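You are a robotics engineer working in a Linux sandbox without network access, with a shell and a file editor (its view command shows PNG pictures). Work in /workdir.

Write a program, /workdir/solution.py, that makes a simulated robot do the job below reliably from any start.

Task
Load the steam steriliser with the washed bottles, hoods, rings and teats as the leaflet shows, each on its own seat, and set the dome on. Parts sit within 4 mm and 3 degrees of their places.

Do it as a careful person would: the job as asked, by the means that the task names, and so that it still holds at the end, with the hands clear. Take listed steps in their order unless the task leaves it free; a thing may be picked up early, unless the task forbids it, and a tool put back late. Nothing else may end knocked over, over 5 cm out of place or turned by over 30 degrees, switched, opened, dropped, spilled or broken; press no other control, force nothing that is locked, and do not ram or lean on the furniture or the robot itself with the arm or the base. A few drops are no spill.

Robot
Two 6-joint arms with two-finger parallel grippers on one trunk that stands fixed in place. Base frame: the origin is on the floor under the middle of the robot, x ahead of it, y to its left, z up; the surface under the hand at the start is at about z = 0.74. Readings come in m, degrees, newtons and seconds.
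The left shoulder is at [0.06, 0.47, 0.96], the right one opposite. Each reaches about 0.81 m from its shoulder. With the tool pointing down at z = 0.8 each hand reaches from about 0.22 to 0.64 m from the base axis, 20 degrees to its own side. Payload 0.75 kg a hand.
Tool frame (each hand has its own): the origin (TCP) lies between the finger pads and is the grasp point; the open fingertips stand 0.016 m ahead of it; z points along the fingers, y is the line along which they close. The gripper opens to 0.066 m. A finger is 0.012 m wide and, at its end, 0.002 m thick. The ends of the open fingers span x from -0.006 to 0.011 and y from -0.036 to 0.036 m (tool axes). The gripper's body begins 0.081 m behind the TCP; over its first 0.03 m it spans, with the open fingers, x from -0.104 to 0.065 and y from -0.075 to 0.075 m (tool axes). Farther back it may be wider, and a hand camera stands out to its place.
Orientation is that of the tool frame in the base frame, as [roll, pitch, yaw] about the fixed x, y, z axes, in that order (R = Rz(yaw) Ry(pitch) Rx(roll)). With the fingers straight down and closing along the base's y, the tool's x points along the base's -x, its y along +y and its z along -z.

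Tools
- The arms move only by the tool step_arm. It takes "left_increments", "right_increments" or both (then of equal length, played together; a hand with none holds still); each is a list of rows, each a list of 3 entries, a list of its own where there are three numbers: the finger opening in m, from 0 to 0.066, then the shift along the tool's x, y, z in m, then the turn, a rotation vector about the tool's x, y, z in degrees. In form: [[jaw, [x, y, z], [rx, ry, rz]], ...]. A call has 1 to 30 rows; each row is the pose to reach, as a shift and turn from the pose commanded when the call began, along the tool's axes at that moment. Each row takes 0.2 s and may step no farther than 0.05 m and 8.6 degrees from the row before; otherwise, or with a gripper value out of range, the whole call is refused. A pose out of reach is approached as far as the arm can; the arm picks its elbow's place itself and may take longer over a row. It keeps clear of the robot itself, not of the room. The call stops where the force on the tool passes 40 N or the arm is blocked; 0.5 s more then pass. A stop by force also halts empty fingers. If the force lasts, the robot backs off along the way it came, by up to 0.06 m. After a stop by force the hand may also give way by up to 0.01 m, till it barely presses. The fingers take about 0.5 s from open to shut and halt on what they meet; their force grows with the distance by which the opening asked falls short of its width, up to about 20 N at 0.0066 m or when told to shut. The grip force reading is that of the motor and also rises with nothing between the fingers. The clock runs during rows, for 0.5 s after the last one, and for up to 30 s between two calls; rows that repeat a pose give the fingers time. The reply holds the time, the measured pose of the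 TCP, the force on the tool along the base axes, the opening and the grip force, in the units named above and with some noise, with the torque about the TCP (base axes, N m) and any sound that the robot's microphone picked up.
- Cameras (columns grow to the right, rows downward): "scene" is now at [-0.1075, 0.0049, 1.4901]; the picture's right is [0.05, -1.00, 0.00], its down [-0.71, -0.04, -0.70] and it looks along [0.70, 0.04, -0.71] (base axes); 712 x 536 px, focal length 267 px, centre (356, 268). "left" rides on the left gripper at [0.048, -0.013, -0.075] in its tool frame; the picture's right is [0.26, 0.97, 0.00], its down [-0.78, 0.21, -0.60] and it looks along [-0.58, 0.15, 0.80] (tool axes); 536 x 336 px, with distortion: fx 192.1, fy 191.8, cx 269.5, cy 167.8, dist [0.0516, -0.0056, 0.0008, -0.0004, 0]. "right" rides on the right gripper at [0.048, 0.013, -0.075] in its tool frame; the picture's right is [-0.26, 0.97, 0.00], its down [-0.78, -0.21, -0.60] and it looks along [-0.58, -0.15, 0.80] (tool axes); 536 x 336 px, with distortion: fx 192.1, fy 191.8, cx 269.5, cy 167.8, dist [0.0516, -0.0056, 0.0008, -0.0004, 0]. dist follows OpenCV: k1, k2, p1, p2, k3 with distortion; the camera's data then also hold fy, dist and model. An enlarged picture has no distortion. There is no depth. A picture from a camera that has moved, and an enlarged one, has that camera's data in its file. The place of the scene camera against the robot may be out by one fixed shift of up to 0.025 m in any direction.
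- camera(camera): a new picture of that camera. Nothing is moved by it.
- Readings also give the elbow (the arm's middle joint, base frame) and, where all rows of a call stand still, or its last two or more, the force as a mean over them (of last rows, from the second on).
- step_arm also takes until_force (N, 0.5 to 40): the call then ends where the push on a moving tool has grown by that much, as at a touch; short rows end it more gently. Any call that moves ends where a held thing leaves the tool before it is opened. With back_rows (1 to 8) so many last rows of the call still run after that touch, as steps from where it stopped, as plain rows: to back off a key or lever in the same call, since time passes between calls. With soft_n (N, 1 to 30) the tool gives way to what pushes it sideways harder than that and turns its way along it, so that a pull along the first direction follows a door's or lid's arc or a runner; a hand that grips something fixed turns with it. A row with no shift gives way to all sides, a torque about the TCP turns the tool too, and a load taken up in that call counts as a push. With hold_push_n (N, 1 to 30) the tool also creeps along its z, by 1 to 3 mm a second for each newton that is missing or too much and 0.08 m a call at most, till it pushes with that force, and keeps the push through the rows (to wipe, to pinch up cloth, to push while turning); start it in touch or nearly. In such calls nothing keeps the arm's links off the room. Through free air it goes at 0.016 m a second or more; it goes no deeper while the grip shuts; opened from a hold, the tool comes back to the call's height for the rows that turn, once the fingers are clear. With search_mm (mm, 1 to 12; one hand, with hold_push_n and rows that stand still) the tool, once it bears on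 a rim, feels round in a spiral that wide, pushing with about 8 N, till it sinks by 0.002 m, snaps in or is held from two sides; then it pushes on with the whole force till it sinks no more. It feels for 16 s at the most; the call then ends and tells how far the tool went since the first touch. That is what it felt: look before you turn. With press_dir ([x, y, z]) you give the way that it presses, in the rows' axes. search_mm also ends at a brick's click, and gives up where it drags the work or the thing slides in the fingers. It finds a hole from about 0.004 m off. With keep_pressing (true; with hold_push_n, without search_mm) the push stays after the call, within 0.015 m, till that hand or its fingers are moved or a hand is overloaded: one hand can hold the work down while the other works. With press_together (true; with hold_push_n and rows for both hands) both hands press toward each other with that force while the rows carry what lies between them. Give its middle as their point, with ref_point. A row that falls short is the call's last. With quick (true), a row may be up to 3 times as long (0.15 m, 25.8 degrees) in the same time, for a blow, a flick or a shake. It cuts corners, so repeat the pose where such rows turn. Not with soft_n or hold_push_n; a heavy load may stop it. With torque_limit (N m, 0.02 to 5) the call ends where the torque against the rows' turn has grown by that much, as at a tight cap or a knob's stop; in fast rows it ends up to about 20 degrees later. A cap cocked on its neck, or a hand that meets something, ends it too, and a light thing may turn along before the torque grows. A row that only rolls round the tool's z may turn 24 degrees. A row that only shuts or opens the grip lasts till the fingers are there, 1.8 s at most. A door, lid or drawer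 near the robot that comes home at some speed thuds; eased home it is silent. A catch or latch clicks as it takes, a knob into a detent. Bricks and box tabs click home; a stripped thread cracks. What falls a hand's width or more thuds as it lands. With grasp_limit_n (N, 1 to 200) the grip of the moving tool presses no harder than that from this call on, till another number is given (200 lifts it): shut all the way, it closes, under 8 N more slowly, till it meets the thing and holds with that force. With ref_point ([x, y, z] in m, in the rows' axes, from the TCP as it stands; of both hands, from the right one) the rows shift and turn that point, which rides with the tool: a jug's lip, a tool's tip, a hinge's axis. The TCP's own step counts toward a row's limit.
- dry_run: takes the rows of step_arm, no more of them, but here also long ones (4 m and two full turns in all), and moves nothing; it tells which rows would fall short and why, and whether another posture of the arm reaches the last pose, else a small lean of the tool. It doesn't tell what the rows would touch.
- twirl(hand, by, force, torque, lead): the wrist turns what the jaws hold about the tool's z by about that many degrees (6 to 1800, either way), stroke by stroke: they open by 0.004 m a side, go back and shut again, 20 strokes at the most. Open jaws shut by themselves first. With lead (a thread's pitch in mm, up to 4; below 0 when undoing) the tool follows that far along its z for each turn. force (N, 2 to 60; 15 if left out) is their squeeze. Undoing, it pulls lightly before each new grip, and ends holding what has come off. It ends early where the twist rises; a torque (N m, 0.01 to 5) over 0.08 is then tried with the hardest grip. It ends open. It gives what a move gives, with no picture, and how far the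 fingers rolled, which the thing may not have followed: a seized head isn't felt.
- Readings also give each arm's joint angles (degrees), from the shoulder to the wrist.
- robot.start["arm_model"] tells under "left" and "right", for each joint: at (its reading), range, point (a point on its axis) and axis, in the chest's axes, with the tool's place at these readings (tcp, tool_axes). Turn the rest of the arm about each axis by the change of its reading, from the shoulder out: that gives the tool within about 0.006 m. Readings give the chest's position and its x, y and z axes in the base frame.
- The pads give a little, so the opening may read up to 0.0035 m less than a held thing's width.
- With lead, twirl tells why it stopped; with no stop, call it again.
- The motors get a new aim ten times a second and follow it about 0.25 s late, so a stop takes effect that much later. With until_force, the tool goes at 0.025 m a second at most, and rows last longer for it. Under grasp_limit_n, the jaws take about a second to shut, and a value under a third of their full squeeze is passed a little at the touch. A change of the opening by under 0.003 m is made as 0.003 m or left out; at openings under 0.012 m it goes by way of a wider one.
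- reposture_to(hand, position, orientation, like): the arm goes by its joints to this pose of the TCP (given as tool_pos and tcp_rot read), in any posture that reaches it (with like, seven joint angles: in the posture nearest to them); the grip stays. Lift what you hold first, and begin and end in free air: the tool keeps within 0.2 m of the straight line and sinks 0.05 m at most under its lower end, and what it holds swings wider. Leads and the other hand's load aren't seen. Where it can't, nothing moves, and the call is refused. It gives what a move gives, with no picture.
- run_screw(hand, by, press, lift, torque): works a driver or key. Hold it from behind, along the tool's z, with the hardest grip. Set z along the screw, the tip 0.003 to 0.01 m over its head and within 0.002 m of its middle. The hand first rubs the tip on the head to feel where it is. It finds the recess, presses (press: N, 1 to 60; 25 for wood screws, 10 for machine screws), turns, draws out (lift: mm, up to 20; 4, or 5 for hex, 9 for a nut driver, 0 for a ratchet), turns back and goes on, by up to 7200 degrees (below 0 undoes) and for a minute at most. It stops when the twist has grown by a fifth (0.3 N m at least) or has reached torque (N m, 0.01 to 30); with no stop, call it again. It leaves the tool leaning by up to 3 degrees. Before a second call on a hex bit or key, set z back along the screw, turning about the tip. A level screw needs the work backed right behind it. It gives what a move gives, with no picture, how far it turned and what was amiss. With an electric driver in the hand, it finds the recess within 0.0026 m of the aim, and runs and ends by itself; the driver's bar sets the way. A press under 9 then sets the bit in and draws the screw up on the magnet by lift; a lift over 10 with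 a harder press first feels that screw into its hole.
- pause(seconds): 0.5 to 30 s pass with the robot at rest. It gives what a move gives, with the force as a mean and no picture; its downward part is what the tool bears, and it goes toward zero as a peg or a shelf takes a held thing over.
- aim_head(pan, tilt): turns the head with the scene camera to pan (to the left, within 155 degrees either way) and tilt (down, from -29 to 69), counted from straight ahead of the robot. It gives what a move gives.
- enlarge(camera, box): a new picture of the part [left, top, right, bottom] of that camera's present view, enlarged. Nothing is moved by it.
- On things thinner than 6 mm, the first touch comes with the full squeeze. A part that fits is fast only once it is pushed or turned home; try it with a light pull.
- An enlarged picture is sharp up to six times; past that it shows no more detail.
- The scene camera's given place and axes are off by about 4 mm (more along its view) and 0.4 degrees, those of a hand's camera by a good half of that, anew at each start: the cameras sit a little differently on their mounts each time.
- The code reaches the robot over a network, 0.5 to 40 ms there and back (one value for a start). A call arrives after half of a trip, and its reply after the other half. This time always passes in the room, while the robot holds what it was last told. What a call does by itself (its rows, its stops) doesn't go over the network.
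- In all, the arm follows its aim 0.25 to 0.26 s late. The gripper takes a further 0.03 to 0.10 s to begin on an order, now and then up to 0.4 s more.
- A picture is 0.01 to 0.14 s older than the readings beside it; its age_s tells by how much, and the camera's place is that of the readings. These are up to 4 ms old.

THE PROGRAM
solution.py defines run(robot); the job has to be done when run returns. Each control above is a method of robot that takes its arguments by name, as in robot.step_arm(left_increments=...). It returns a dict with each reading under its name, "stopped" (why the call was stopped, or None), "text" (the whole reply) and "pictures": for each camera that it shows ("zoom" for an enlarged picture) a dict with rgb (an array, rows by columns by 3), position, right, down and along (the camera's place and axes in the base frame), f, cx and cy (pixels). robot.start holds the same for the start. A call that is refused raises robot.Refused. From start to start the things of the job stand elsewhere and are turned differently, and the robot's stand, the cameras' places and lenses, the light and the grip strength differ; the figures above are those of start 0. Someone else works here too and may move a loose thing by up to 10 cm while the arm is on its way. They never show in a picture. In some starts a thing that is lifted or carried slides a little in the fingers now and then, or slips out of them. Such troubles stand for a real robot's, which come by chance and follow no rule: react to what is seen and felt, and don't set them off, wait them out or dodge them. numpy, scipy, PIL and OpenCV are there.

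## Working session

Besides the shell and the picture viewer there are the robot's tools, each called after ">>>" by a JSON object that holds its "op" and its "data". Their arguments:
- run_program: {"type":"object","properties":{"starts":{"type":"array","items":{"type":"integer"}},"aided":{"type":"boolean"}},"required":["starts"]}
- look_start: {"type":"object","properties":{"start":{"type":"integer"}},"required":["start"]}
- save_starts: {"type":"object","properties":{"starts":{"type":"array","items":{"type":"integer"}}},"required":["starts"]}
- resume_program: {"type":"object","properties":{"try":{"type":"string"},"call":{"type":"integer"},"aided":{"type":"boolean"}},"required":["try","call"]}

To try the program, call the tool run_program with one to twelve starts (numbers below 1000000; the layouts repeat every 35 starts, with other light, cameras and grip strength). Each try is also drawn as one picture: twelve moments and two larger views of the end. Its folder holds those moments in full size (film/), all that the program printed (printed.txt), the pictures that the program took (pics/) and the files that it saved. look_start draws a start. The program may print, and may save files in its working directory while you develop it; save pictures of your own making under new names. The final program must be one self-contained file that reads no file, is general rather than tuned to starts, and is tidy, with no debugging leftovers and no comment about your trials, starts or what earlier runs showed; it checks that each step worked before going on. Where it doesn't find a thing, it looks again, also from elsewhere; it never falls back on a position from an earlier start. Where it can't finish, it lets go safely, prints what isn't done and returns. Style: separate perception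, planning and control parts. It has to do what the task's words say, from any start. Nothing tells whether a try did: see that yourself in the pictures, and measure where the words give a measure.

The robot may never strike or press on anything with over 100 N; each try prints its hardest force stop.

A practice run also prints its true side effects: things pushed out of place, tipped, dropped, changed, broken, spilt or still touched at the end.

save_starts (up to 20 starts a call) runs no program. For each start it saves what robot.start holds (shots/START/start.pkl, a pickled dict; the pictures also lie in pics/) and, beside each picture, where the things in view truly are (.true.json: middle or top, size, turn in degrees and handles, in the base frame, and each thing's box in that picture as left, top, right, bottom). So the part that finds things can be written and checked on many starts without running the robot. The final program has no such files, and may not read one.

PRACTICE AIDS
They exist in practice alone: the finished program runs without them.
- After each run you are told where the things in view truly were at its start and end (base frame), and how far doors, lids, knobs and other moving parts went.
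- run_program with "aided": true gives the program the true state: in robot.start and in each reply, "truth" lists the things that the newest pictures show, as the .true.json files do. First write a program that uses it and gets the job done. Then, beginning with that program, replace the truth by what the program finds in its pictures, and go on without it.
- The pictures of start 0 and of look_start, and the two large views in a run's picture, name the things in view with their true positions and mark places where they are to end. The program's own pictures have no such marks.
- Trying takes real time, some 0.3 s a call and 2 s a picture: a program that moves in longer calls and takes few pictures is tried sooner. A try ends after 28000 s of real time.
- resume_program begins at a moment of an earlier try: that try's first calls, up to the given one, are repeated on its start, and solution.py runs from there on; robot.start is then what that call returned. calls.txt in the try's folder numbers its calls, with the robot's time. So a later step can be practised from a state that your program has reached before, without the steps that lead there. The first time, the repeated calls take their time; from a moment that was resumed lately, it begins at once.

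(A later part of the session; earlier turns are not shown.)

```bash
cd /workdir && cat src/60_control.py src/70_job.py dev/hooks.py dev/trace.py dev/common.py dev/c1.py dev/p1.py dev/build.py dev/mont.py; ls runs
```

```text
# =====================================================================================
# Control
# =====================================================================================

class Setback(Exception):
    """A step did not go as planned; the job goes on after a new look at the room."""


FAST, SLOW = (22 * MM, 6.0), (10 * MM, 3.0)      # the longest shift and turn of a row


def eased(length):
    """How far along a way of so many full rows each row ends, with a gentle start and finish."""
    count = math.ceil(length + min(2 * length, 3))
    speeds = np.minimum(np.minimum(np.arange(1, count + 1), np.arange(count, 0, -1)), 4)
    return length * np.cumsum(speeds) / speeds.sum()


class Arm:
    """One arm. `tool` is the best estimate of where its hand truly is, and all goals are true poses."""

    STILL = 0.04        # a joint with less than this to go keeps its command

    def __init__(self, robot, side):
        self.robot, self.side = robot, side
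        self.chain = Chain(side, robot.start)
        self.calibration, self.friction = Calibration(self.chain), Friction()
        self.tool = Frame(np.eye(4))
        self.read(robot.start)
        self.command, self.jaw = self.reading, WIDE_OPEN
        self.camera = Frame(inverse(self.reading) @ camera_pose(robot.start["pictures"][side]), self.tool)
        self.mount_known = False
        self.held = None

    def read(self, reply):
        angles = np.radians(reply[self.side + "_tcp_rot"])
        self.opening = reply[self.side + "_opening"]
        self.set_reading(pose(reply[self.side + "_tool_pos"], Rotation.from_euler("xyz", angles).as_matrix()))

    def set_reading(self, reading):
        self.reading, self.joints = reading, self.chain.joints(reading)
        self.tool.local = twisted(reading, self.calibration.error(self.joints))

    def reading_for(self, goal):
        """What the motors read when the hand truly has this pose."""
        reading = goal
        for _ in range(3):
            reading = twisted(goal, -self.calibration.error(self.chain.joints(reading)))
        return reading

    def reaches(self, goal, slack=0.0):
        reading = self.reading_for(goal)
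        joints = self.chain.joints(reading)
        return (0.15 + slack < self.chain.stretch(reading) < 0.599 - slack and not self.chain.cramped(joints, slack / MM)
                and np.all(np.abs(joints - self.chain.limits.mean(1)) < np.ptp(self.chain.limits, axis=1) / 2 - 4))

    def uncertainty(self, goal):
        """Standard deviation of where the hand would truly be at this goal."""
        return float(np.linalg.norm(self.calibration.doubt(self.chain.joints(goal))[:3], 2))

    def follow(self, path, pace=SLOW):
        """Go through the poses in straight lines, leading each joint by its friction."""
        path = [self.tool.place, *path]
        steps = [difference(end, start) for start, end in zip(path, path[1:])]
        rows = np.cumsum([0] + [max(norm(step[:3]) / pace[0], norm(step[3:]) / pace[1], 1e-6) for step in steps])
        first, anchor, aim, ways = self.joints, self.joints.copy(), self.chain.joints(self.command), np.zeros(6)
        commands = []
        for progress in np.interp(eased(rows[-1]), rows, np.arange(len(path))):
            leg = min(int(progress), len(steps) - 1)
            joints = self.chain.joints(self.reading_for(twisted(path[leg], steps[leg] * (progress - leg))))
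            moving = np.abs(joints - anchor) > self.STILL
            ways[moving], anchor[moving] = np.sign(joints - anchor)[moving], joints[moving]
            lag = self.friction.lag(self.chain.loads(self.chain.links(joints)), ways)
            aim = np.where(ways != 0, joints - lag, aim)
            commands.append(self.chain.links(aim)[-1])
        self.send(commands + commands[-1:])
        self.friction.learn(self.chain.loads(self.chain.links(self.joints)), ways, self.joints - aim, norm(self.joints - first))

    def send(self, commands, **options):
        poses = [self.command]
        for command in commands:
            step = difference(command, poses[-1])
            count = math.ceil(max(norm(step[:3]) / 0.049, norm(step[3:]) / 8.4, 1))
            poses += [between(poses[-1], command, (i + 1) / count) for i in range(count)]
        for chunk in np.array_split(np.array(poses[1:]), math.ceil((len(poses) - 1) / 30)):
            steps = inverse(self.command) @ chunk
            rows = [[self.jaw, step[:3, 3].tolist(), rot_vector(step[:3, :3]).tolist()] for step in steps]
            reply = self.robot.step_arm(**{self.side + "_increments": rows}, **options)
            self.read(reply)
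            self.command = chunk[-1]
            if reply["stopped"]:
                self.command = self.reading
                raise Setback(f"the {self.side} arm was stopped: {reply['stopped']}")

    def bring(self, frame, goal, tolerances, tries=4):
        """Move a frame that rides on the hand to a goal, and correct until the motors read it there."""
        for _ in range(tries):
            self.follow([goal @ inverse(frame.place) @ self.tool.place])
            if np.all(miss(frame.place, goal) < tolerances):
                break

    def set_jaw(self, opening, **options):
        self.jaw = float(opening)
        self.send([self.command] * 3, **options)


# =====================================================================================
# The job
# =====================================================================================

PARKED = {"left": pose([0.25, 0.55, 1.1], DOWN), "right": pose([0.25, -0.5, 1.1], DOWN)}
SEATED = np.array([3.0, 2.0, 3.0, 999])     # the most that a seated thing may miss its seat by


class Job:
    def __init__(self, robot):
        self.arms = [Arm(robot, side) for side in SIDES]
        self.eyes = Eyes(robot, self.arms)
        self.planner = Planner(self.eyes.things, self.arms)

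    def travel(self, arm, goal):
        """Go by a clear way to a pose over the goal; tells whether the reach allowed that."""
        margin = TRAVEL_MARGIN + 2 * max(arm.uncertainty(arm.tool.place), arm.uncertainty(goal))
        path, whole = self.planner.route(arm, arm.tool.place, goal, margin, arm.held, arm.held and inverse(arm.held.local))
        arm.follow(path, FAST)
        return whole

    def park(self, arm):
        if miss(arm.tool.place, PARKED[arm.side])[0] > 50:
            self.travel(arm, PARKED[arm.side])

    def approach(self, arm, goal, unsure=None):
        """Come to hover over the goal, with looks on the way until the hand's place is sure."""
        for _ in range(6):
            arrived = self.travel(arm, goal)
            picture = self.eyes.look(arm, unsure)
            if arrived and arm.uncertainty(goal) < 3 * MM:
                return picture
        raise Setback(f"the {arm.side} hand could not get its bearings")

    def pick(self, move):
        arm, thing, handling = move.arm, move.thing, move.thing.kind.handling
        thing.local = move.start
        arm.jaw = open_width(thing.kind)
        picture = self.approach(arm, self.planner.viewpoint(move), thing)
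        if not self.eyes.refit(thing, picture, doubt(3, 0, 0, 2 if thing.kind.period else 0), 0.4):
            raise Setback(f"the {thing.kind.name} is not where it was")
        self.approach(arm, thing.place @ move.grip, thing)
        above = max(arm.tool.position[2] - (thing.place @ move.grip)[2, 3], 0)
        arm.bring(arm.tool, raised(thing.place @ move.grip, above), [2, 5, 2, 2])
        arm.bring(arm.tool, thing.place @ move.grip, [1.5, 1.5, 1.5, 2])
        self.eyes.refit(thing, self.eyes.look(arm, thing), doubt(1.5, 0, 0, 1 if thing.kind.period else 0), 0.4)
        if np.any(miss(arm.tool.place, thing.place @ move.grip) > [1, 1.5, 1.5, 2]):
            arm.bring(arm.tool, thing.place @ move.grip, [1, 1.5, 1.5, 2])
        arm.set_jaw(0, grasp_limit_n=handling.squeeze)
        if abs(arm.opening / MM - handling.width) > 9:
            raise Setback(f"the fingers missed the {thing.kind.name}")
        thing.attach(arm.tool)
        arm.held = thing
        arm.follow([raised(arm.tool.place, (handling.lift + 5) * MM)])
        self.check_grip(arm, self.eyes.look(arm))

    def check_grip(self, arm, picture):
        if not self.eyes.refit(arm.held, picture, doubt(1.5, 1.5, 2, 1 if arm.held.kind.period else 0), 0.4):
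            raise Setback(f"the {arm.held.kind.name} is not seen in the hand")

    def put(self, move):
        arm, thing = move.arm, move.thing
        self.check_grip(arm, self.approach(arm, move.goal @ inverse(thing.local)))
        above = thing.position[2] - move.goal[2, 3]
        arm.bring(thing, raised(move.goal, above), [2, 5, 2, 2])
        for height, sideways in thing.kind.handling.stages:
            goal, tolerances = raised(move.goal, height * MM), np.array([sideways, 1.5, 1.2, 2])
            for _ in range(4):
                arm.bring(thing, goal, tolerances * 0.7)
                self.check_grip(arm, self.eyes.look(arm))
                if np.all(miss(thing.place, goal) < tolerances):
                    break
        thing.attach(None)
        arm.held = None
        arm.set_jaw(open_width(thing.kind))
        thing.local = move.goal
        self.eyes.refit(thing, self.eyes.look(arm, thing), doubt(1.5, 1.5, 2), 0.4)
        thing.local = move.goal
        self.travel(arm, arm.tool.place)
        self.eyes.refit(thing, self.eyes.look(arm, thing), doubt(1.5, 1.5, 2), 0.4)
        thing.local = move.goal

    def run(self):
        for arm in self.arms:
            self.park(arm)
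        self.eyes.survey()
        for kind, *_ in LEAFLET:
            loose = self.eyes.of_kind(kind)
            for seat in self.planner.seats(kind):
                while True:
                    move = self.planner.next_move(loose, seat)
                    for arm in self.arms:
                        if arm is not move.arm:
                            self.park(arm)
                    self.pick(move)
                    self.put(move)
                    if miss(move.goal, seat)[0] < 1:
                        break
                loose.remove(move.thing)
        for arm in self.arms:
            self.park(arm)


def run(robot):
    Job(robot).run()
# ---- development hooks (not part of the final program)
import pickle, time
np.set_printoptions(precision=4, suppress=True, linewidth=170)
LOG = []
class Recorder:
    def __init__(s, robot):
        s._r = robot; s.start = robot.start; s.Refused = robot.Refused; s.n = 0; s.clock = 0; s.truth = robot.start.get('truth')
    def __getattr__(s, name):
        def call(**kw):
            r = getattr(s._r, name)(**kw); s.n += 1; s.clock = r.get('clock', s.clock); s.last = r
            if r.get('truth'): s.truth = r['truth']
            LOG.append(('call', s.n, name, kw, {k: (v if k != 'pictures' else {c: {a: b for a, b in d.items() if a != 'rgb'} for c, d in v.items()}) for k, v in r.items()}))
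            return r
        return call
def draw(picture, things, others, scale=1.5, gamma=0.7, cover=True):
    im = (255 * (np.clip(picture.rgb[:, :, ::-1], 0, 255) / 255.) ** gamma).astype('uint8')
    if cover:
        c, _ = cv2.findContours(picture.covered, cv2.RETR_LIST, cv2.CHAIN_APPROX_NONE); cv2.drawContours(im, c, -1, (0, 160, 0), 1)
    im = cv2.resize(im, None, fx=scale, fy=scale, interpolation=cv2.INTER_CUBIC)
    for t in things:
        o = Outline(picture, t, others)
        if not len(o): continue
        off, sure = o.match(2)
        for i, px in enumerate(o.pixels):
            c = (0, 0, 255) if sure[i] < 0.4 else (255, 0, 0) if abs(off[i]) < 1.2 else (0, 255, 255)
            cv2.circle(im, tuple((((px + 0.5) * scale - 0.5) * 8).astype(int).tolist()), 8, c, -1, cv2.LINE_AA, 3)
    return im
NAMES = {'steriliser': 'steriliser', 'rack': 'rack', 'hood': 'hood', 'bottle': 'bottle', 'ring': 'ring', 'teat': 'teat', 'dome': 'dome'}
def versus_truth(things, truth):
    if not truth: return
    S = [t for t in truth if 'steriliser' in t['name'] and 'dome' not in t['name']]
    own = [t for t in things if t.kind is STERILISER]
    off = own[0].position[:2] - S[0]['centre'][:2] if S and own else np.zeros(2)
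    print('world offset', (off * 1000).round(1))
    for t in things:
        c = [u for u in truth if t.kind.name in u['name']]
        if not c: print('  ', t.kind.name, t.position); continue
        u = min(c, key=lambda u: norm(t.position[:2] - off - u['centre'][:2]))
        print('  ', t.kind.name, t.position, 'err', ((t.position[:2] - off - u['centre'][:2]) * 1000).round(1), 'yaw', round(bearing(t.place[:3, 0]), 1), u['yaw'] + 90)
# ---- development tracing (not part of the final program)
import traceback
STATE = {'robot': None, 'count': 0, 'limit': 99, 'pics': True}
_print = print
def print(*a):
    with open('trace.txt', 'a') as f: _print(*a, file=f)
    if a and isinstance(a[0], str) and not a[0].startswith('['): _print(*a)
def tag(): return '[%d %.0fs]' % (STATE['robot'].n, STATE['robot'].clock)
def fm(v, k=1): return '(' + ' '.join('%.*f' % (k, x) for x in v) + ')'
def tw(d): return fm(np.r_[d[:3] * 1000, d[3:]])
_locate = locate
LAST = {}
def locate(frame, unknowns, picture, shown, others):
    LAST['fit'] = _locate(frame, unknowns, picture, shown, others); LAST['U'] = unknowns
    return LAST['fit']
def snapshot(eyes):
    return dict(things=[(t.kind.name, t.place.copy(), None if t.parent is None else [a.side for a in eyes.arms if a.tool is t.parent]) for t in eyes.things],
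                arms={a.side: (a.tool.place.copy(), a.camera.local.copy(), a.reading.copy(), a.opening) for a in eyes.arms}, scene=eyes.scene_camera.place.copy())
def patch(cls, name):
    def deco(f):
        old = getattr(cls, name); setattr(cls, name, lambda *a, **k: f(old, *a, **k))
    return deco
@patch(Eyes, 'orient')
def _(old, self, arm, picture, landmarks):
    before = arm.tool.place; ok = old(self, arm, picture, landmarks); f = LAST['fit']
    print(tag(), '  orient', arm.side[0], ok, 'sup %.2f n %d chi %.1f' % (support(f), sum(f.found.values()), norm(f.change)), tw(difference(f.local, before)), 'sd', tw(np.sqrt(np.diag(LAST['U'] @ f.covariance @ LAST['U'].T))))
    LOG.append(('state', STATE['robot'].n, 'orient', snapshot(self)))
    LAST['pic'] = picture
    return ok
@patch(Eyes, 'refit')
def _(old, self, thing, picture, unknowns, *a, **k):
    before = thing.place; ok = old(self, thing, picture, unknowns, *a, **k); f = LAST['fit']
    after = f.local if thing.parent is None else thing.parent.place @ f.local
    print(tag(), '  refit', thing.kind.name, 'held' if thing.parent else '', ok, 'sup %.2f n %d chi %.1f' % (support(f), sum(f.found.values()), norm(f.change)), tw(difference(after, before)), 'sd', fm(np.sqrt(np.diag(f.covariance)) * np.linalg.norm(unknowns * np.c_[[1e3, 1e3, 1e3, 1, 1, 1]], axis=0)))
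    LOG.append(('state', STATE['robot'].n, 'refit', snapshot(self)))
    if STATE['pics']: cv2.imwrite('v%03d.jpg' % STATE['robot'].n, draw(picture, self.things, self.things, 1.5 if picture.size[0] < 600 else 1))
    return ok
@patch(Arm, 'bring')
def _(old, self, frame, goal, *a, **k):
    n = STATE['robot'].n; r = old(self, frame, goal, *a, **k)
    print(tag(), '  bring', STATE['robot'].n - n, 'calls, z %.1f' % (goal[2, 3] * 1000 - 740), 'left', tw(difference(goal, frame.place)), 'F', STATE['robot'].last[self.side + '_wrist_force'], 'jaw %.1f' % (self.opening * 1000))
    return r
@patch(Arm, 'set_jaw')
def _(old, self, opening, **k):
    r = old(self, opening, **k); l = STATE['robot'].last
    print(tag(), '  jaw', opening, k, '->', self.opening, l[self.side + '_finger_force'])
    return r
@patch(Job, 'travel')
def _(old, self, arm, goal, *a, **k):
    u = arm.uncertainty(goal); r = old(self, arm, goal, *a, **k)
    print(tag(), '  travel', arm.side[0], r, 'sigma %.1f' % (u * 1000), 'left', tw(difference(goal, arm.tool.place)))
    return r
class Enough(BaseException): pass
@patch(Job, 'pick')
def _(old, self, move):
    if STATE['count'] >= STATE['limit']:
        for arm in self.arms: self.park(arm)
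        raise Enough()
    STATE['count'] += 1; STATE['job'] = self
    print(tag(), 'PICK', move.thing.kind.name, move.arm.side, 'tilt %.0f yaws %.0f %.0f' % (180 - tilt_of(move.grip), bearing(move.start[:3, 0]), bearing(move.goal[:3, 0])), fm(move.start[:3, 3], 3), '->', fm(move.goal[:3, 3], 3))
    return old(self, move)
@patch(Job, 'put')
def _(old, self, move):
    print(tag(), 'PUT', move.thing.kind.name, 'grip error', tw(difference(move.thing.local, inverse(move.grip))))
    return old(self, move)
_run = run
def run(robot):
    robot = STATE['robot'] = Recorder(robot); t = time.time()
    try: _run(robot)
    except Enough: pass
    except BaseException: print(traceback.format_exc())
    finally:
        pickle.dump((LOG, robot.start), open('log.pkl', 'wb'))
        for e in LOG:
            if e[0] == 'call' and (e[4].get('stopped') or 'sound' in e[4].get('text', '')): print('NOTE', e[1], e[4].get('stopped'), [l for l in e[4]['text'].splitlines() if 'sound' in l])
        print('END', tag(), 'real %.0f' % (time.time() - t))
import pickle,glob,json,sys,os,time
for _f in sorted(glob.glob('/workdir/src/*.py')): exec(open(_f).read())
exec(open('/workdir/dev/hooks.py').read().split('# ---- patches')[0])
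sys.path.insert(0,'/workdir/dev')
from mont import montage
def load_run(run):
    run=glob.glob(f'/workdir/runs/{run}')[0]
    log,start=pickle.load(open(run+'/log.pkl','rb'))
    return run,log,start
def pic_data(run,entry):
    (c,d),=entry[4]['pictures'].items()
    f=glob.glob(f'{run}/pics/{entry[1]+1:03d}_{c}.*g')[0]
    return {**d,'rgb':cv2.imread(f)[:,:,::-1].copy()}
def mosaic(run,entries):
    ds=[pic_data(run,e) for e in entries]
    cols=sum(d['cy']==ds[0]['cy'] for d in ds)
    return {**ds[0],'rgb':np.vstack([np.hstack([d['rgb'] for d in ds[i:i+cols]]) for i in range(0,len(ds),cols)])}
KINDS={k.name:k for k in (STERILISER,RACK,DOME,HOOD,BOTTLE,RING,TEAT)}
def truth_things(truth):
    out=[]
    for t in truth:
        k=[k for n,k in KINDS.items() if n in t['name']][-1] if 'dome' not in t['name'] else DOME
        out.append(Thing(k,upright([*t['centre'][:2],k.ground],t['yaw']+90 if k.period else 0)))
    return out
def ba(make,G,free,views,its=(5,3,2,2),spread_=None):
    """make(G)->list of shapes (one per thing in each view); views: (picture, things, frame, unknowns)"""
    for reach in its:
        H=np.eye(len(free))*.05; g=np.zeros(len(free)); keep=[]; st=[]
        base=make(G); alts=[make({**G,k:G[k]+1e-4}) for k in free]
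        for pic,things,shown,frame,U in views:
            for t in things:
                if t.kind.name in base: t.shape=base[t.kind.name]
            A=np.eye(U.shape[1]); B=np.zeros((U.shape[1],len(free))); bp=np.zeros(U.shape[1]); home=frame.local
            for t in shown:
                o=Outline(pic,t,things)
                if len(o)<5: continue
                off,sure=o.match(reach); eye=inverse(o.place())[:3,3]; Jp=[]
                for u in U.T:
                    frame.local=twisted(home,u*1e-4); Jp.append(np.sum((o.project()-o.pixels)*o.normals,1)/1e-4)
                frame.local=home; Jp=np.array(Jp).T; Jg=np.zeros((len(o),len(free)))
                if t.kind.name in base:
                    allp=t.shape.edges(eye).points; idx=[np.argmin(np.abs(allp-p).sum(1)) for p in o.points]
                    for i,a in enumerate(alts):
                        q=a[t.kind.name].edges(eye).points
                        if len(q)==len(allp): Jg[:,i]=np.sum((pic.project(apply(o.place(),q[idx]))-o.pixels)*o.normals,1)/1e-4
                w=sure**2/(1+(off/max(.6,reach/2))**2)**2
                A+=Jp.T@(w[:,None]*Jp); B+=Jp.T@(w[:,None]*Jg); bp+=Jp.T@(w*off); H+=Jg.T@(w[:,None]*Jg); g+=Jg.T@(w*off)
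                st.append((np.sqrt((w*off**2).sum()/(w.sum()+1e-9)),((sure>.4)&(abs(off)<1.2)).mean()))
            Ai=np.linalg.inv(A); H-=B.T@Ai@B; g-=B.T@Ai@bp; keep.append((frame,U,Ai,B,bp))
        d=np.linalg.solve(H,g)
        for k,x in zip(free,d): G[k]+=x
        for frame,U,Ai,B,bp in keep: frame.local=twisted(frame.local,U@(Ai@(bp-B@d)))
    print('rms,support',np.mean(st,0)); print(', '.join(f'{k}={G[k]:.2f}({s:.2f})' for k,s in zip(free,np.sqrt(np.diag(np.linalg.inv(H))))))
exec(open('dev/common.py').read())
def series(run,side='left'):
    run,log,start=load_run(run)
    class R: pass
    R.start=start; arm=Arm(R,side); cmd=arm.reading; out=[]
    for e in log:
        if e[0]!='call': continue
        if e[2]=='step_arm' and side+'_increments' in e[3]:
            rows=e[3][side+'_increments']; cs=[cmd@pose(r[1],rot(r[2])) for r in rows]; cmd=cs[-1]
            arm.read(e[4]); out.append(('move',e[1],e[4]['clock'],np.array([arm.chain.joints(c) for c in cs]),arm.joints.copy(),arm.chain.loads(arm.chain.links(arm.joints)),arm.reading,cmd))
            if e[4]['stopped']: cmd=arm.reading
        elif e[2]=='camera' and e[3]['camera']==side:
            out.append(('cam',e[1],e[4].get('clock'),None,arm.joints.copy(),None,arm.reading,cmd))
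    return out,arm
if __name__=='__main__':
    np.set_printoptions(precision=2,floatmode='fixed',sign=' ')
    out,arm=series(sys.argv[1]); prev=None
    for k,n,t,cs,q,l,T,C in out:
        if not int(sys.argv[2])<=n<=int(sys.argv[3]): prev=q; continue
        if k=='move': print(n,t,len(cs),'moved',q-prev,'lag',q-cs[-1],'load',l[1:5])
        else: print(n,t,'  creep',q-prev)
        prev=q
exec(open('dev/common.py').read())
class R: pass
def world(n):
    start=pickle.load(open(f'shots/{n}/start.pkl','rb')); R.start=start
    tr=json.load(open(f'shots/{n}/pics/000_scene.true.json'))['things']
    S=[u for u in tr if 'steriliser' in u['name']][0]['centre']
    things=[Thing(STERILISER,upright([*S[:2],TABLE])),Thing(RACK,upright([S[0]-.08,S[1]-.235,TABLE])),Thing(DOME,upright([S[0]+.11,S[1]-.375,TABLE]))]
    for k,dx in ((TEAT,-.107),(RING,-.039),(HOOD,.035),(BOTTLE,.117)):
        for i in range(4): things.append(Thing(k,upright([S[0]+dx,S[1]+.194+.074*i,TRAY])))
    arms=[Arm(R,s) for s in SIDES]
    return things,arms,S
for n in map(int,sys.argv[1:]):
    things,arms,S=world(n); P=Planner(things,arms); at=dict(PARKED); print('start',n,S[:2])
    for kind,*_ in LEAFLET:
        loose=[t for t in things if t.kind is kind]
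        for i,seat in enumerate(P.seats(kind)):
          while True:
            t0=time.time(); m=P.next_move(loose,seat)
            if m is None:
                print('  ',kind.name,'NONE',time.time()-t0); loose.pop().local=seat; break
            hand=hand_points(m.arm.side,open_width(kind))
            cl=[clearances(apply(p@m.grip,hand),np.zeros(len(hand)),P.pillars(m.thing)).min()*1000 for p in (m.start,m.goal)]
            if i<1 or m.cost>5: print('  ',kind.name,m.arm.side,'cost %.2f tilt %.0f'%(m.cost,180-tilt_of(m.grip)),'yaws %.0f %.0f'%(bearing(m.start[:3,0]),bearing(m.goal[:3,0])),'clear',np.round(cl,1),'stretch %.3f %.3f'%tuple(m.arm.chain.stretch(p@m.grip) for p in (m.start,m.goal)),'t %.1f'%(time.time()-t0), m.goal[:2,3])
            a=m.arm; a.jaw=open_width(kind); v=P.viewpoint(m); ok=[]
            for g in (v,m.start@m.grip):
                path,whole=P.route(a,at[a.side],g,.014); at[a.side]=path[-1]; ok.append(whole)
            if not all(ok): print('     travel fails',ok)
            at[a.side]=m.goal@m.grip
            if kind.count==1 or i==3 and kind in (BOTTLE,TEAT):
                m.thing.local=m.goal; path,whole=P.route(a,at[a.side],PARKED[a.side],.014); at[a.side]=PARKED[a.side]
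                if not whole: print('     park fails',len(path))
            m.thing.local=m.goal
            if miss(m.goal,seat)[0]<1: loose.remove(m.thing); break
import glob,sys
parts=[open(f).read() for f in sorted(glob.glob('/workdir/src/*.py'))]
text=''.join(p.rstrip('\n')+'\n\n\n' for p in parts).rstrip('\n')+'\n'
for f in sys.argv[1:]: text+='\n\n'+open(f).read()
open('/workdir/solution.py','w').write(text)
print(len(text.splitlines()),'lines')
import sys,cv2,numpy as np,glob,os
def montage(ims,cols,w,out,labels=None,gamma=1.0):
    h=int(round(w*ims[0].shape[0]/ims[0].shape[1])); t=[]
    for i,im in enumerate(ims):
        s=min(w/im.shape[1],h/im.shape[0])
        r=cv2.resize(im,None,fx=s,fy=s,interpolation=cv2.INTER_AREA if s<1 else cv2.INTER_CUBIC)[:h,:w]
        if gamma!=1: r=(255*(r/255.)**gamma).astype('uint8')
        c=np.zeros((h,w,3),'uint8'); c[:r.shape[0],:r.shape[1]]=r
        if labels: cv2.putText(c,str(labels[i]),(3,14),0,0.45,(0,255,255),1)
        t.append(c)
    while len(t)%cols: t.append(np.zeros_like(t[0]))
    cv2.imwrite(out,np.vstack([np.hstack(t[i:i+cols]) for i in range(0,len(t),cols)]))
if __name__=='__main__':
    d,cols,w=sys.argv[1],int(sys.argv[2]),int(sys.argv[3])
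    fs=[]
    for a in sys.argv[4:]:
        fs+=sorted(glob.glob(f'{d}/{int(a):03d}_*.png')) if a.isdigit() else sorted(glob.glob(f'{d}/{a}'))
    montage([cv2.imread(f) for f in fs],cols,w,'/workdir/pics/m.png',[os.path.basename(f)[:-4] for f in fs],0.75)
002_start1
003_start17
004_start17
005_start15
006_start11
007_start0
007_start11
007_start14
007_start3
008_start3
009_start0
009_start3
010_start0
010_start3
011_start0
011_start3
```

```bash
cd /workdir && ls runs/011_start3 | grep -v '^v' ; ls runs/011_start0 | tail -8; tail -30 runs/011_start0/trace.txt; cat shots/0/pics/000_scene.true.json | head -c 2500
```

```text
calls.txt
film
film.png
log.pkl
pics
printed.txt
solution.py
trace.txt
v229.jpg
v231.jpg
v233.jpg
v235.jpg
v237.jpg
v242.jpg
v247.jpg
v253.jpg
[259 344s]   orient r False sup 0.00 n 0 chi 0.0 (0.0 0.0 0.0 0.0 0.0 0.0) sd (5.6 3.1 8.7 0.7 0.8 0.5)
[260 345s]   travel r True sigma 9.0 left (0.6 -0.2 -51.2 0.1 -0.2 0.1)
[261 345s]   orient r False sup 0.00 n 0 chi 0.0 (0.0 0.0 0.0 0.0 0.0 0.0) sd (5.5 3.1 8.7 0.7 0.8 0.5)
[262 346s]   travel r True sigma 9.0 left (-0.5 1.0 -55.7 0.2 0.1 -0.3)
[263 346s]   orient r False sup 0.00 n 0 chi 0.0 (0.0 0.0 0.0 0.0 0.0 0.0) sd (5.5 3.1 8.7 0.7 0.8 0.5)
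[264 347s]   travel r True sigma 9.0 left (-0.9 0.1 -55.2 -0.2 0.2 -0.1)
[265 347s]   orient r False sup 0.00 n 0 chi 0.0 (0.0 0.0 0.0 0.0 0.0 0.0) sd (5.6 3.1 8.7 0.7 0.8 0.5)
Traceback (most recent call last):
  File "solution.py", line 1428, in run
    try: _run(robot)
         ~~~~^^^^^^^
  File "solution.py", line 1316, in run
    Job(robot).run()
    ~~~~~~~~~~~~~~^^
  File "solution.py", line 1307, in run
    self.put(move)
    ~~~~~~~~^^^^^^
  File "solution.py", line 1380, in <lambda>
    old = getattr(cls, name); setattr(cls, name, lambda *a, **k: f(old, *a, **k))
                                                                 ~^^^^^^^^^^^^^^
  File "solution.py", line 1424, in _
    return old(self, move)
  File "solution.py", line 1274, in put
    self.check_grip(arm, self.approach(arm, move.goal @ inverse(thing.local)))
                         ~~~~~~~~~~~~~^^^^^^^^^^^^^^^^^^^^^^^^^^^^^^^^^^^^^^^
  File "solution.py", line 1244, in approach
    raise Setback(f"the {arm.side} hand could not get its bearings")
<run_path>.Setback: the right hand could not get its bearings

END [265 347s] real 369
{"time_s": 0.0, "things": [{"name": "steam steriliser", "centre": [0.476, 0.05, 0.832], "size": [0.232, 0.232, 0.185], "yaw": -90.0, "tilt": 0, "foot_top_z": [0.74, 0.925], "box": [316, 260, 383, 323]}, {"name": "purple washed hood", "centre": [0.512, 0.467, 0.767], "size": [0.05, 0.05, 0.047], "yaw": -86.0, "tilt": 0, "foot_top_z": [0.744, 0.791], "box": [228, 274, 244, 291]}, {"name": "purple washed ring", "centre": [0.438, 0.462, 0.754], "size": [0.046, 0.046, 0.02], "yaw": -86.0, "tilt": 0, "foot_top_z": [0.744, 0.764], "box": [222, 293, 238, 307]}, {"name": "purple washed bottle", "centre": [0.599, 0.399, 0.79], "size": [0.053, 0.053, 0.092], "yaw": 94.0, "tilt":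 180, "foot_top_z": [0.744, 0.836], "box": [250, 247, 268, 273]}, {"name": "amber teat", "centre": [0.37, 0.457, 0.765], "size": [0.037, 0.037, 0.042], "yaw": -86.0, "tilt": 0, "foot_top_z": [0.744, 0.786], "box": [218, 309, 230, 322]}, {"name": "purple washed hood", "centre": [0.517, 0.393, 0.767], "size": [0.05, 0.05, 0.047], "yaw": -86.0, "tilt": 0, "foot_top_z": [0.744, 0.791], "box": [249, 274, 264, 290]}, {"name": "purple washed ring", "centre": [0.443, 0.388, 0.754], "size": [0.046, 0.046, 0.02], "yaw": -86.0, "tilt": 0, "foot_top_z": [0.744, 0.764], "box": [244, 293, 259, 307]}, {"name": "amber teat", "centre": [0.375, 0.384, 0.765], "size": [0.037, 0.037, 0.042], "yaw": -86.0, "tilt": 0, "foot_top_z": [0.744, 0.786], "box": [241, 309, 252, 322]}, {"name": "purple washed bottle", "centre": [0.594, 0.473, 0.79], "size": [0.053, 0.053, 0.092], "yaw": 94.0, "tilt": 180, "foot_top_z": [0.744, 0.836], "box": [229, 248, 249, 272]}, {"name": "purple washed bottle", "centre": [0.604, 0.325, 0.79], "size": [0.053, 0.053, 0.092], "yaw": 94.0, "tilt": 180, "foot_top_z": [0.744, 0.836], "box": [270, 248, 287, 273]}, {"name": "purple washed hood", "centre": [0.522, 0.32, 0.767], "size": [0.05, 0.05, 0.047], "yaw": -86.0, "tilt": 0, "foot_top_z": [0.744, 0.791], "box": [270, 274, 285, 290]}, {"name": "purple washed ring", "centre": [0.448, 0.314, 0.754], "size": [0.046, 0.046, 0.02], "yaw": -86.0, "tilt": 0, "foot_top_z": [0.744, 0.764], "box": [266, 293, 280, 306]}, {"name": "upper rack", "centre": [0.396, -0.185, 0.762], "size": [0.18, 0.18, 0.045], "yaw": -90.0, "tilt": 0, "foot_top_z": [0.74, 0.785], "box": [392, 299, 447, 346]}, {"name": "amber teat", "centre": [0.38, 0.31, 0.765], "size": [0.037, 0.037, 0.042], "yaw": -86.0, "tilt": 0, "foot_top_z": [0.744, 0.786], "box":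 [263, 309, 275, 321]}
```

View /workdir/start0/pics/000_scene.png

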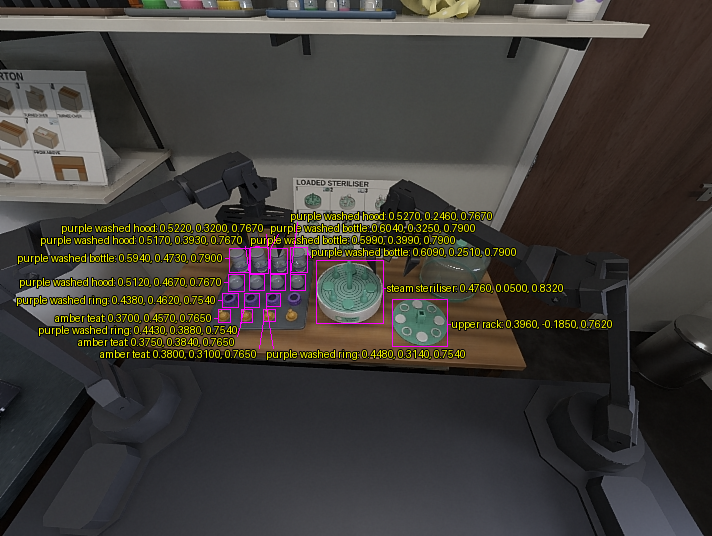

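```bash
cd /workdir && grep -n "rack" runs/011_start0/trace.txt | head -20; sed -n '/PICK rack/,$p' runs/011_start0/trace.txt | head -40; ls runs/011_start0/pics | tail -12; python3 dev/mont.py runs/011_start0/pics 3 530 '24[89]*' '25[0-9]*' ; sed -n '/PICK rack/,/PICK ring/p' runs/011_start3/trace.txt
```

```text
272:[238 316s] PICK rack right tilt 50 yaws 90 90 (0.398 -0.178 0.740) -> (0.478 0.056 0.898)
277:[242 323s]   refit rack  True sup 0.75 n 408 chi 0.0 (0.1 -0.0 0.0 0.0 0.0 -0.0) sd (0.1 0.1 0.1)
283:[247 330s]   refit rack  True sup 0.59 n 251 chi 1.1 (1.5 0.5 0.0 0.0 0.0 0.3) sd (0.1 0.1 0.1)
287:[253 337s]   refit rack held True sup 0.61 n 244 chi 1.6 (2.1 -0.1 0.8 0.1 -0.5 -0.3) sd (0.1 0.1 0.1 0.1 0.1 0.1)
288:[253 337s] PUT rack grip error (0.4 -0.2 -1.2 0.3 0.1 -0.0)
[238 316s] PICK rack right tilt 50 yaws 90 90 (0.398 -0.178 0.740) -> (0.478 0.056 0.898)
[239 321s]   travel r True sigma 29.5 left (3.4 -5.9 -139.5 0.3 0.1 -0.7)
[240 321s]   orient r True sup 0.74 n 750 chi 1.1 (1.8 7.2 1.7 0.6 1.4 -2.4) sd (0.5 0.4 0.5 0.1 0.1 0.1)
[241 323s]   travel r True sigma 4.3 left (2.6 -9.8 -73.6 -0.1 0.4 -1.0)
[242 323s]   orient r True sup 0.70 n 606 chi 0.8 (0.9 0.5 -0.3 0.2 -0.0 -0.0) sd (0.4 0.2 0.4 0.1 0.1 0.1)
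[242 323s]   refit rack  True sup 0.75 n 408 chi 0.0 (0.1 -0.0 0.0 0.0 0.0 -0.0) sd (0.1 0.1 0.1)
[243 326s]   travel r True sigma 6.2 left (2.1 -1.3 -101.7 -0.1 -0.1 -0.2)
[244 326s]   orient r True sup 0.68 n 431 chi 0.4 (0.1 -0.5 -0.1 0.0 0.2 0.1) sd (0.7 0.6 0.5 0.1 0.1 0.1)
[245 327s]   bring 1 calls, z 144.0 left (-1.1 -0.6 0.2 0.1 0.1 -0.1) F [-2.3, -0.7, 1.8] jaw 35.9
[246 330s]   bring 1 calls, z 42.4 left (0.4 0.9 1.3 0.4 -0.2 0.3) F [-3.5, -1.4, 3.7] jaw 35.9
[247 330s]   orient r True sup 0.68 n 183 chi 0.8 (0.5 1.1 0.5 -0.1 0.0 0.1) sd (1.1 1.2 0.7 0.2 0.2 0.2)
[247 330s]   refit rack  True sup 0.59 n 251 chi 1.1 (1.5 0.5 0.0 0.0 0.0 0.3) sd (0.1 0.1 0.1)
[250 334s]   bring 3 calls, z 42.4 left (0.4 -0.8 0.7 0.1 -0.4 -0.0) F [1.9, 1.2, -2.5] jaw 35.9
[251 335s]   jaw 0 {'grasp_limit_n': 200} -> 0.0237 19.6
[253 337s]   orient r True sup 0.76 n 199 chi 0.4 (0.1 0.3 0.2 -0.1 0.0 -0.0) sd (1.0 0.8 0.5 0.2 0.2 0.2)
[253 337s]   refit rack held True sup 0.61 n 244 chi 1.6 (2.1 -0.1 0.8 0.1 -0.5 -0.3) sd (0.1 0.1 0.1 0.1 0.1 0.1)
[253 337s] PUT rack grip error (0.4 -0.2 -1.2 0.3 0.1 -0.0)
[254 342s]   travel r True sigma 9.0 left (-6.2 6.5 -53.3 0.4 -0.0 0.5)
[255 342s]   orient r False sup 0.00 n 0 chi 0.0 (0.0 0.0 0.0 0.0 0.0 0.0) sd (5.4 3.1 8.7 0.7 0.8 0.5)
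[256 343s]   travel r True sigma 9.0 left (-0.7 -0.7 -54.0 -0.0 0.2 0.1)
[257 343s]   orient r False sup 0.00 n 0 chi 0.0 (0.0 0.0 0.0 0.0 0.0 0.0) sd (5.6 3.1 8.7 0.7 0.8 0.5)
[258 344s]   travel r True sigma 9.0 left (-0.2 -0.6 -53.4 0.0 0.0 0.1)
[259 344s]   orient r False sup 0.00 n 0 chi 0.0 (0.0 0.0 0.0 0.0 0.0 0.0) sd (5.6 3.1 8.7 0.7 0.8 0.5)
[260 345s]   travel r True sigma 9.0 left (0.6 -0.2 -51.2 0.1 -0.2 0.1)
[261 345s]   orient r False sup 0.00 n 0 chi 0.0 (0.0 0.0 0.0 0.0 0.0 0.0) sd (5.5 3.1 8.7 0.7 0.8 0.5)
[262 346s]   travel r True sigma 9.0 left (-0.5 1.0 -55.7 0.2 0.1 -0.3)
[263 346s]   orient r False sup 0.00 n 0 chi 0.0 (0.0 0.0 0.0 0.0 0.0 0.0) sd (5.5 3.1 8.7 0.7 0.8 0.5)
[264 347s]   travel r True sigma 9.0 left (-0.9 0.1 -55.2 -0.2 0.2 -0.1)
[265 347s]   orient r False sup 0.00 n 0 chi 0.0 (0.0 0.0 0.0 0.0 0.0 0.0) sd (5.6 3.1 8.7 0.7 0.8 0.5)
Traceback (most recent call last):
  File "solution.py", line 1428, in run
    try: _run(robot)
         ~~~~^^^^^^^
  File "solution.py", line 1316, in run
    Job(robot).run()
    ~~~~~~~~~~~~~~^^
  File "solution.py", line 1307, in run
    self.put(move)
    ~~~~~~~~^^^^^^
  File "solution.py", line 1380, in <lambda>
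290_right.json
290_right.png
292_right.json
292_right.png
294_right.json
294_right.png
296_right.json
296_right.png
298_right.json
298_right.png
300_right.json
300_right.png
[234 292s] PICK rack left tilt 30 yaws -89 -90 (0.281 -0.154 0.740) -> (0.371 0.097 0.898)
[235 297s]   travel l True sigma 1.5 left (-1.7 -0.7 -5.1 -0.2 0.4 0.4)
[236 297s]   orient l True sup 0.78 n 51 chi 0.6 (0.4 0.1 -0.5 0.1 0.0 0.0) sd (0.8 0.9 0.8 0.2 0.2 0.2)
[236 297s]   refit rack  True sup 0.77 n 371 chi 0.1 (0.2 0.3 0.0 0.0 0.0 -0.0) sd (0.1 0.1 0.1)
[237 299s]   travel l True sigma 1.3 left (1.7 2.2 -30.5 -0.1 0.2 0.3)
[238 299s]   orient l True sup 0.96 n 76 chi 0.4 (0.1 0.1 -0.3 -0.0 0.0 0.0) sd (1.0 0.8 0.7 0.2 0.1 0.2)
[240 300s]   bring 2 calls, z 74.3 left (-1.2 0.4 -2.1 0.3 -0.1 -0.2) F [0.4, -1.3, -3.6] jaw 35.9
[242 304s]   bring 2 calls, z 44.1 left (-0.5 0.1 -0.3 0.0 0.1 0.0) F [-2.6, 5.2, 2.8] jaw 35.9
[243 304s]   orient l True sup 0.85 n 34 chi 0.3 (0.2 0.0 -0.0 -0.0 -0.0 0.0) sd (1.0 0.9 0.7 0.2 0.1 0.2)
[243 304s]   refit rack  True sup 0.77 n 250 chi 0.3 (-0.0 -0.4 0.0 0.0 0.0 0.0) sd (0.1 0.1 0.1)
[244 305s]   jaw 0 {'grasp_limit_n': 200} -> 0.0233 26.0
[246 307s]   orient l True sup 0.95 n 75 chi 0.6 (-0.0 0.2 -0.3 0.0 -0.0 0.0) sd (1.0 0.8 0.7 0.2 0.1 0.2)
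[246 307s]   refit rack held True sup 0.79 n 230 chi 0.6 (0.8 -0.2 -0.0 0.1 -0.1 0.1) sd (0.1 0.1 0.1 0.2 0.1 0.1)
[246 307s] PUT rack grip error (-0.3 -0.0 0.9 0.0 -0.2 -0.1)
[247 312s]   travel l True sigma 1.1 left (1.4 -0.9 -36.9 0.3 0.1 0.1)
[248 312s]   orient l True sup 0.94 n 74 chi 0.3 (0.2 0.0 -0.1 0.0 0.0 0.0) sd (0.9 1.1 0.9 0.1 0.2 0.1)
[248 312s]   refit rack held True sup 0.75 n 216 chi 0.0 (0.0 0.0 0.0 0.0 0.0 -0.0) sd (0.1 0.1 0.1 0.2 0.1 0.1)
[251 315s]   bring 3 calls, z 195.1 left (0.8 0.9 0.7 0.0 -0.2 0.1) F [-4.6, 3.1, -1.1] jaw 23.3
[253 317s]   bring 2 calls, z 192.2 left (-0.3 -0.5 0.2 -0.3 0.1 -0.0) F [5.2, -3.4, -2.0] jaw 23.3
[254 317s]   orient l True sup 0.85 n 73 chi 0.6 (0.1 0.1 0.1 -0.0 -0.0 0.0) sd (0.9 1.1 0.9 0.1 0.2 0.1)
[254 317s]   refit rack held True sup 0.74 n 215 chi 0.0 (-0.0 0.0 0.0 -0.0 0.0 0.0) sd (0.1 0.1 0.1 0.2 0.1 0.1)
[257 321s]   bring 3 calls, z 170.2 left (0.3 -0.0 -0.2 -0.3 -0.2 0.2) F [2.6, -2.0, -2.2] jaw 23.3
[258 321s]   orient l True sup 0.83 n 97 chi 0.4 (0.1 -0.1 -0.1 -0.0 0.0 0.0) sd (0.9 1.1 0.9 0.1 0.2 0.1)
[258 321s]   refit rack held True sup 0.74 n 218 chi 0.7 (-0.2 0.6 0.0 1.0 0.4 -0.1) sd (0.1 0.1 0.1 0.2 0.1 0.1)
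[262 325s]   bring 4 calls, z 170.2 left (0.4 -0.4 0.8 0.0 -0.2 -0.2) F [5.4, -4.5, -2.9] jaw 23.3
[263 325s]   orient l True sup 0.82 n 85 chi 0.2 (0.1 -0.0 -0.1 0.0 0.0 0.0) sd (0.9 1.1 0.9 0.1 0.2 0.1)
[263 325s]   refit rack held True sup 0.73 n 216 chi 0.0 (0.0 0.0 0.0 0.0 -0.0 0.0) sd (0.1 0.1 0.1 0.2 0.1 0.1)
[264 326s]   bring 1 calls, z 160.2 left (0.2 -0.1 0.7 0.2 0.0 -0.2) F [0.8, 0.9, 1.1] jaw 23.3
[265 326s]   orient l True sup 0.81 n 95 chi 0.3 (-0.0 -0.1 -0.1 -0.0 0.0 -0.0) sd (0.9 1.0 0.8 0.1 0.2 0.1)
[265 326s]   refit rack held True sup 0.74 n 218 chi 0.0 (-0.0 0.0 0.0 0.0 -0.0 0.0) sd (0.1 0.1 0.1 0.2 0.1 0.1)
[266 328s]   jaw 0.0358 {} -> 0.0352 0.0
[267 328s]   orient l True sup 0.76 n 103 chi 0.3 (0.1 -0.1 -0.1 -0.0 0.0 0.0) sd (0.9 1.0 0.8 0.1 0.2 0.1)
[267 328s]   refit rack  True sup 0.71 n 229 chi 0.5 (-0.1 -0.1 -0.7 -0.2 0.2 0.0) sd (0.1 0.1 0.1 0.2 0.1)
[268 330s]   travel l True sigma 1.1 left (0.7 -0.0 -30.1 0.1 0.1 0.1)
[269 330s]   orient l True sup 0.75 n 131 chi 0.8 (-0.2 -0.1 0.0 -0.1 0.0 -0.1) sd (0.9 1.0 0.8 0.1 0.2 0.1)
[269 330s]   refit rack  True sup 0.75 n 308 chi 0.5 (-0.4 -0.1 -0.6 -0.1 0.2 0.0) sd (0.1 0.1 0.1 0.1 0.1)
[269 330s] PICK ring left tilt 0 yaws -50 -40 (0.338 0.360 0.744) -> (0.371 0.034 0.902)Traceback (most recent call last):
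  File "/workdir/dev/mont.py", line 18, in <module>
    montage([cv2.imread(f) for f in fs],cols,w,'/workdir/pics/m.png',[os.path.basename(f)[:-4] for f in fs],0.75)
    ~~~~~~~^^^^^^^^^^^^^^^^^^^^^^^^^^^^^^^^^^^^^^^^^^^^^^^^^^^^^^^^^^^^^^^^^^^^^^^^^^^^^^^^^^^^^^^^^^^^^^^^^^^^^^
  File "/workdir/dev/mont.py", line 3, in montage
    h=int(round(w*ims[0].shape[0]/ims[0].shape[1])); t=[]
                  ^^^^^^^^^^^^
AttributeError: 'NoneType' object has no attribute 'shape'
```

View /workdir/pics/m.png

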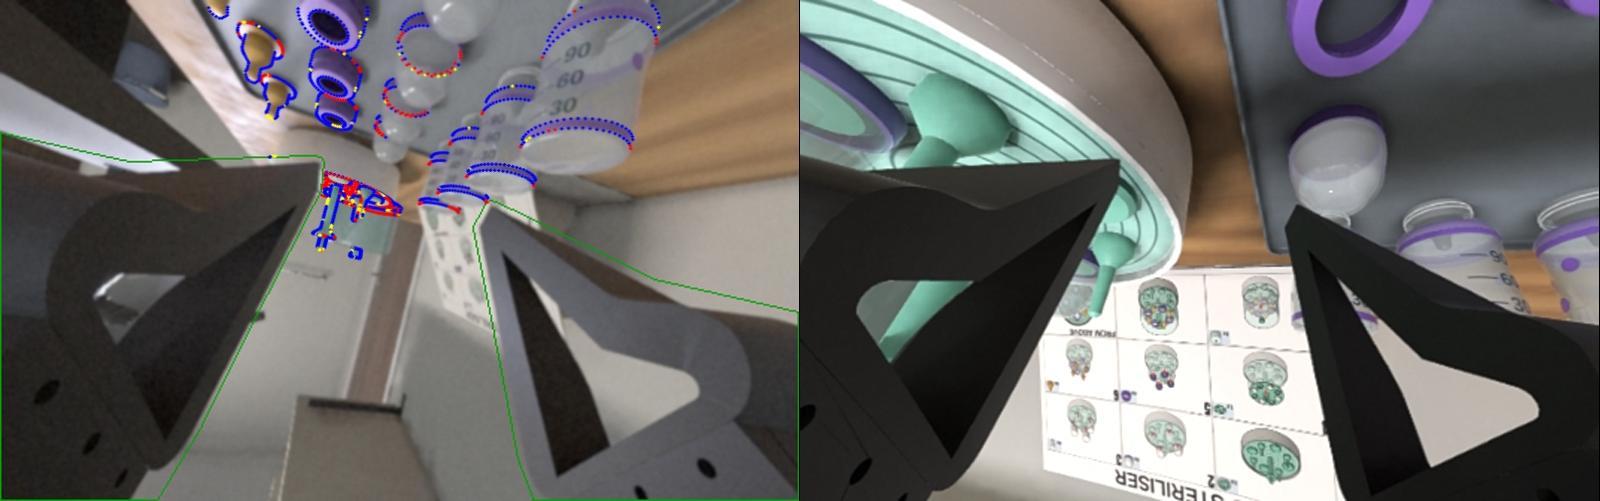

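```bash
cd /workdir && ls runs/011_start0/pics | grep png | tail -12; python3 dev/mont.py runs/011_start0/pics 3 530 '27[0-9]*png' '28[0-9]*png' 290 ; cp pics/m.png pics/m_rack0.png
```

```text
270_left.png
274_right.png
276_right.png
278_right.png
281_right.png
287_right.png
290_right.png
292_right.png
294_right.png
296_right.png
298_right.png
300_right.png
```

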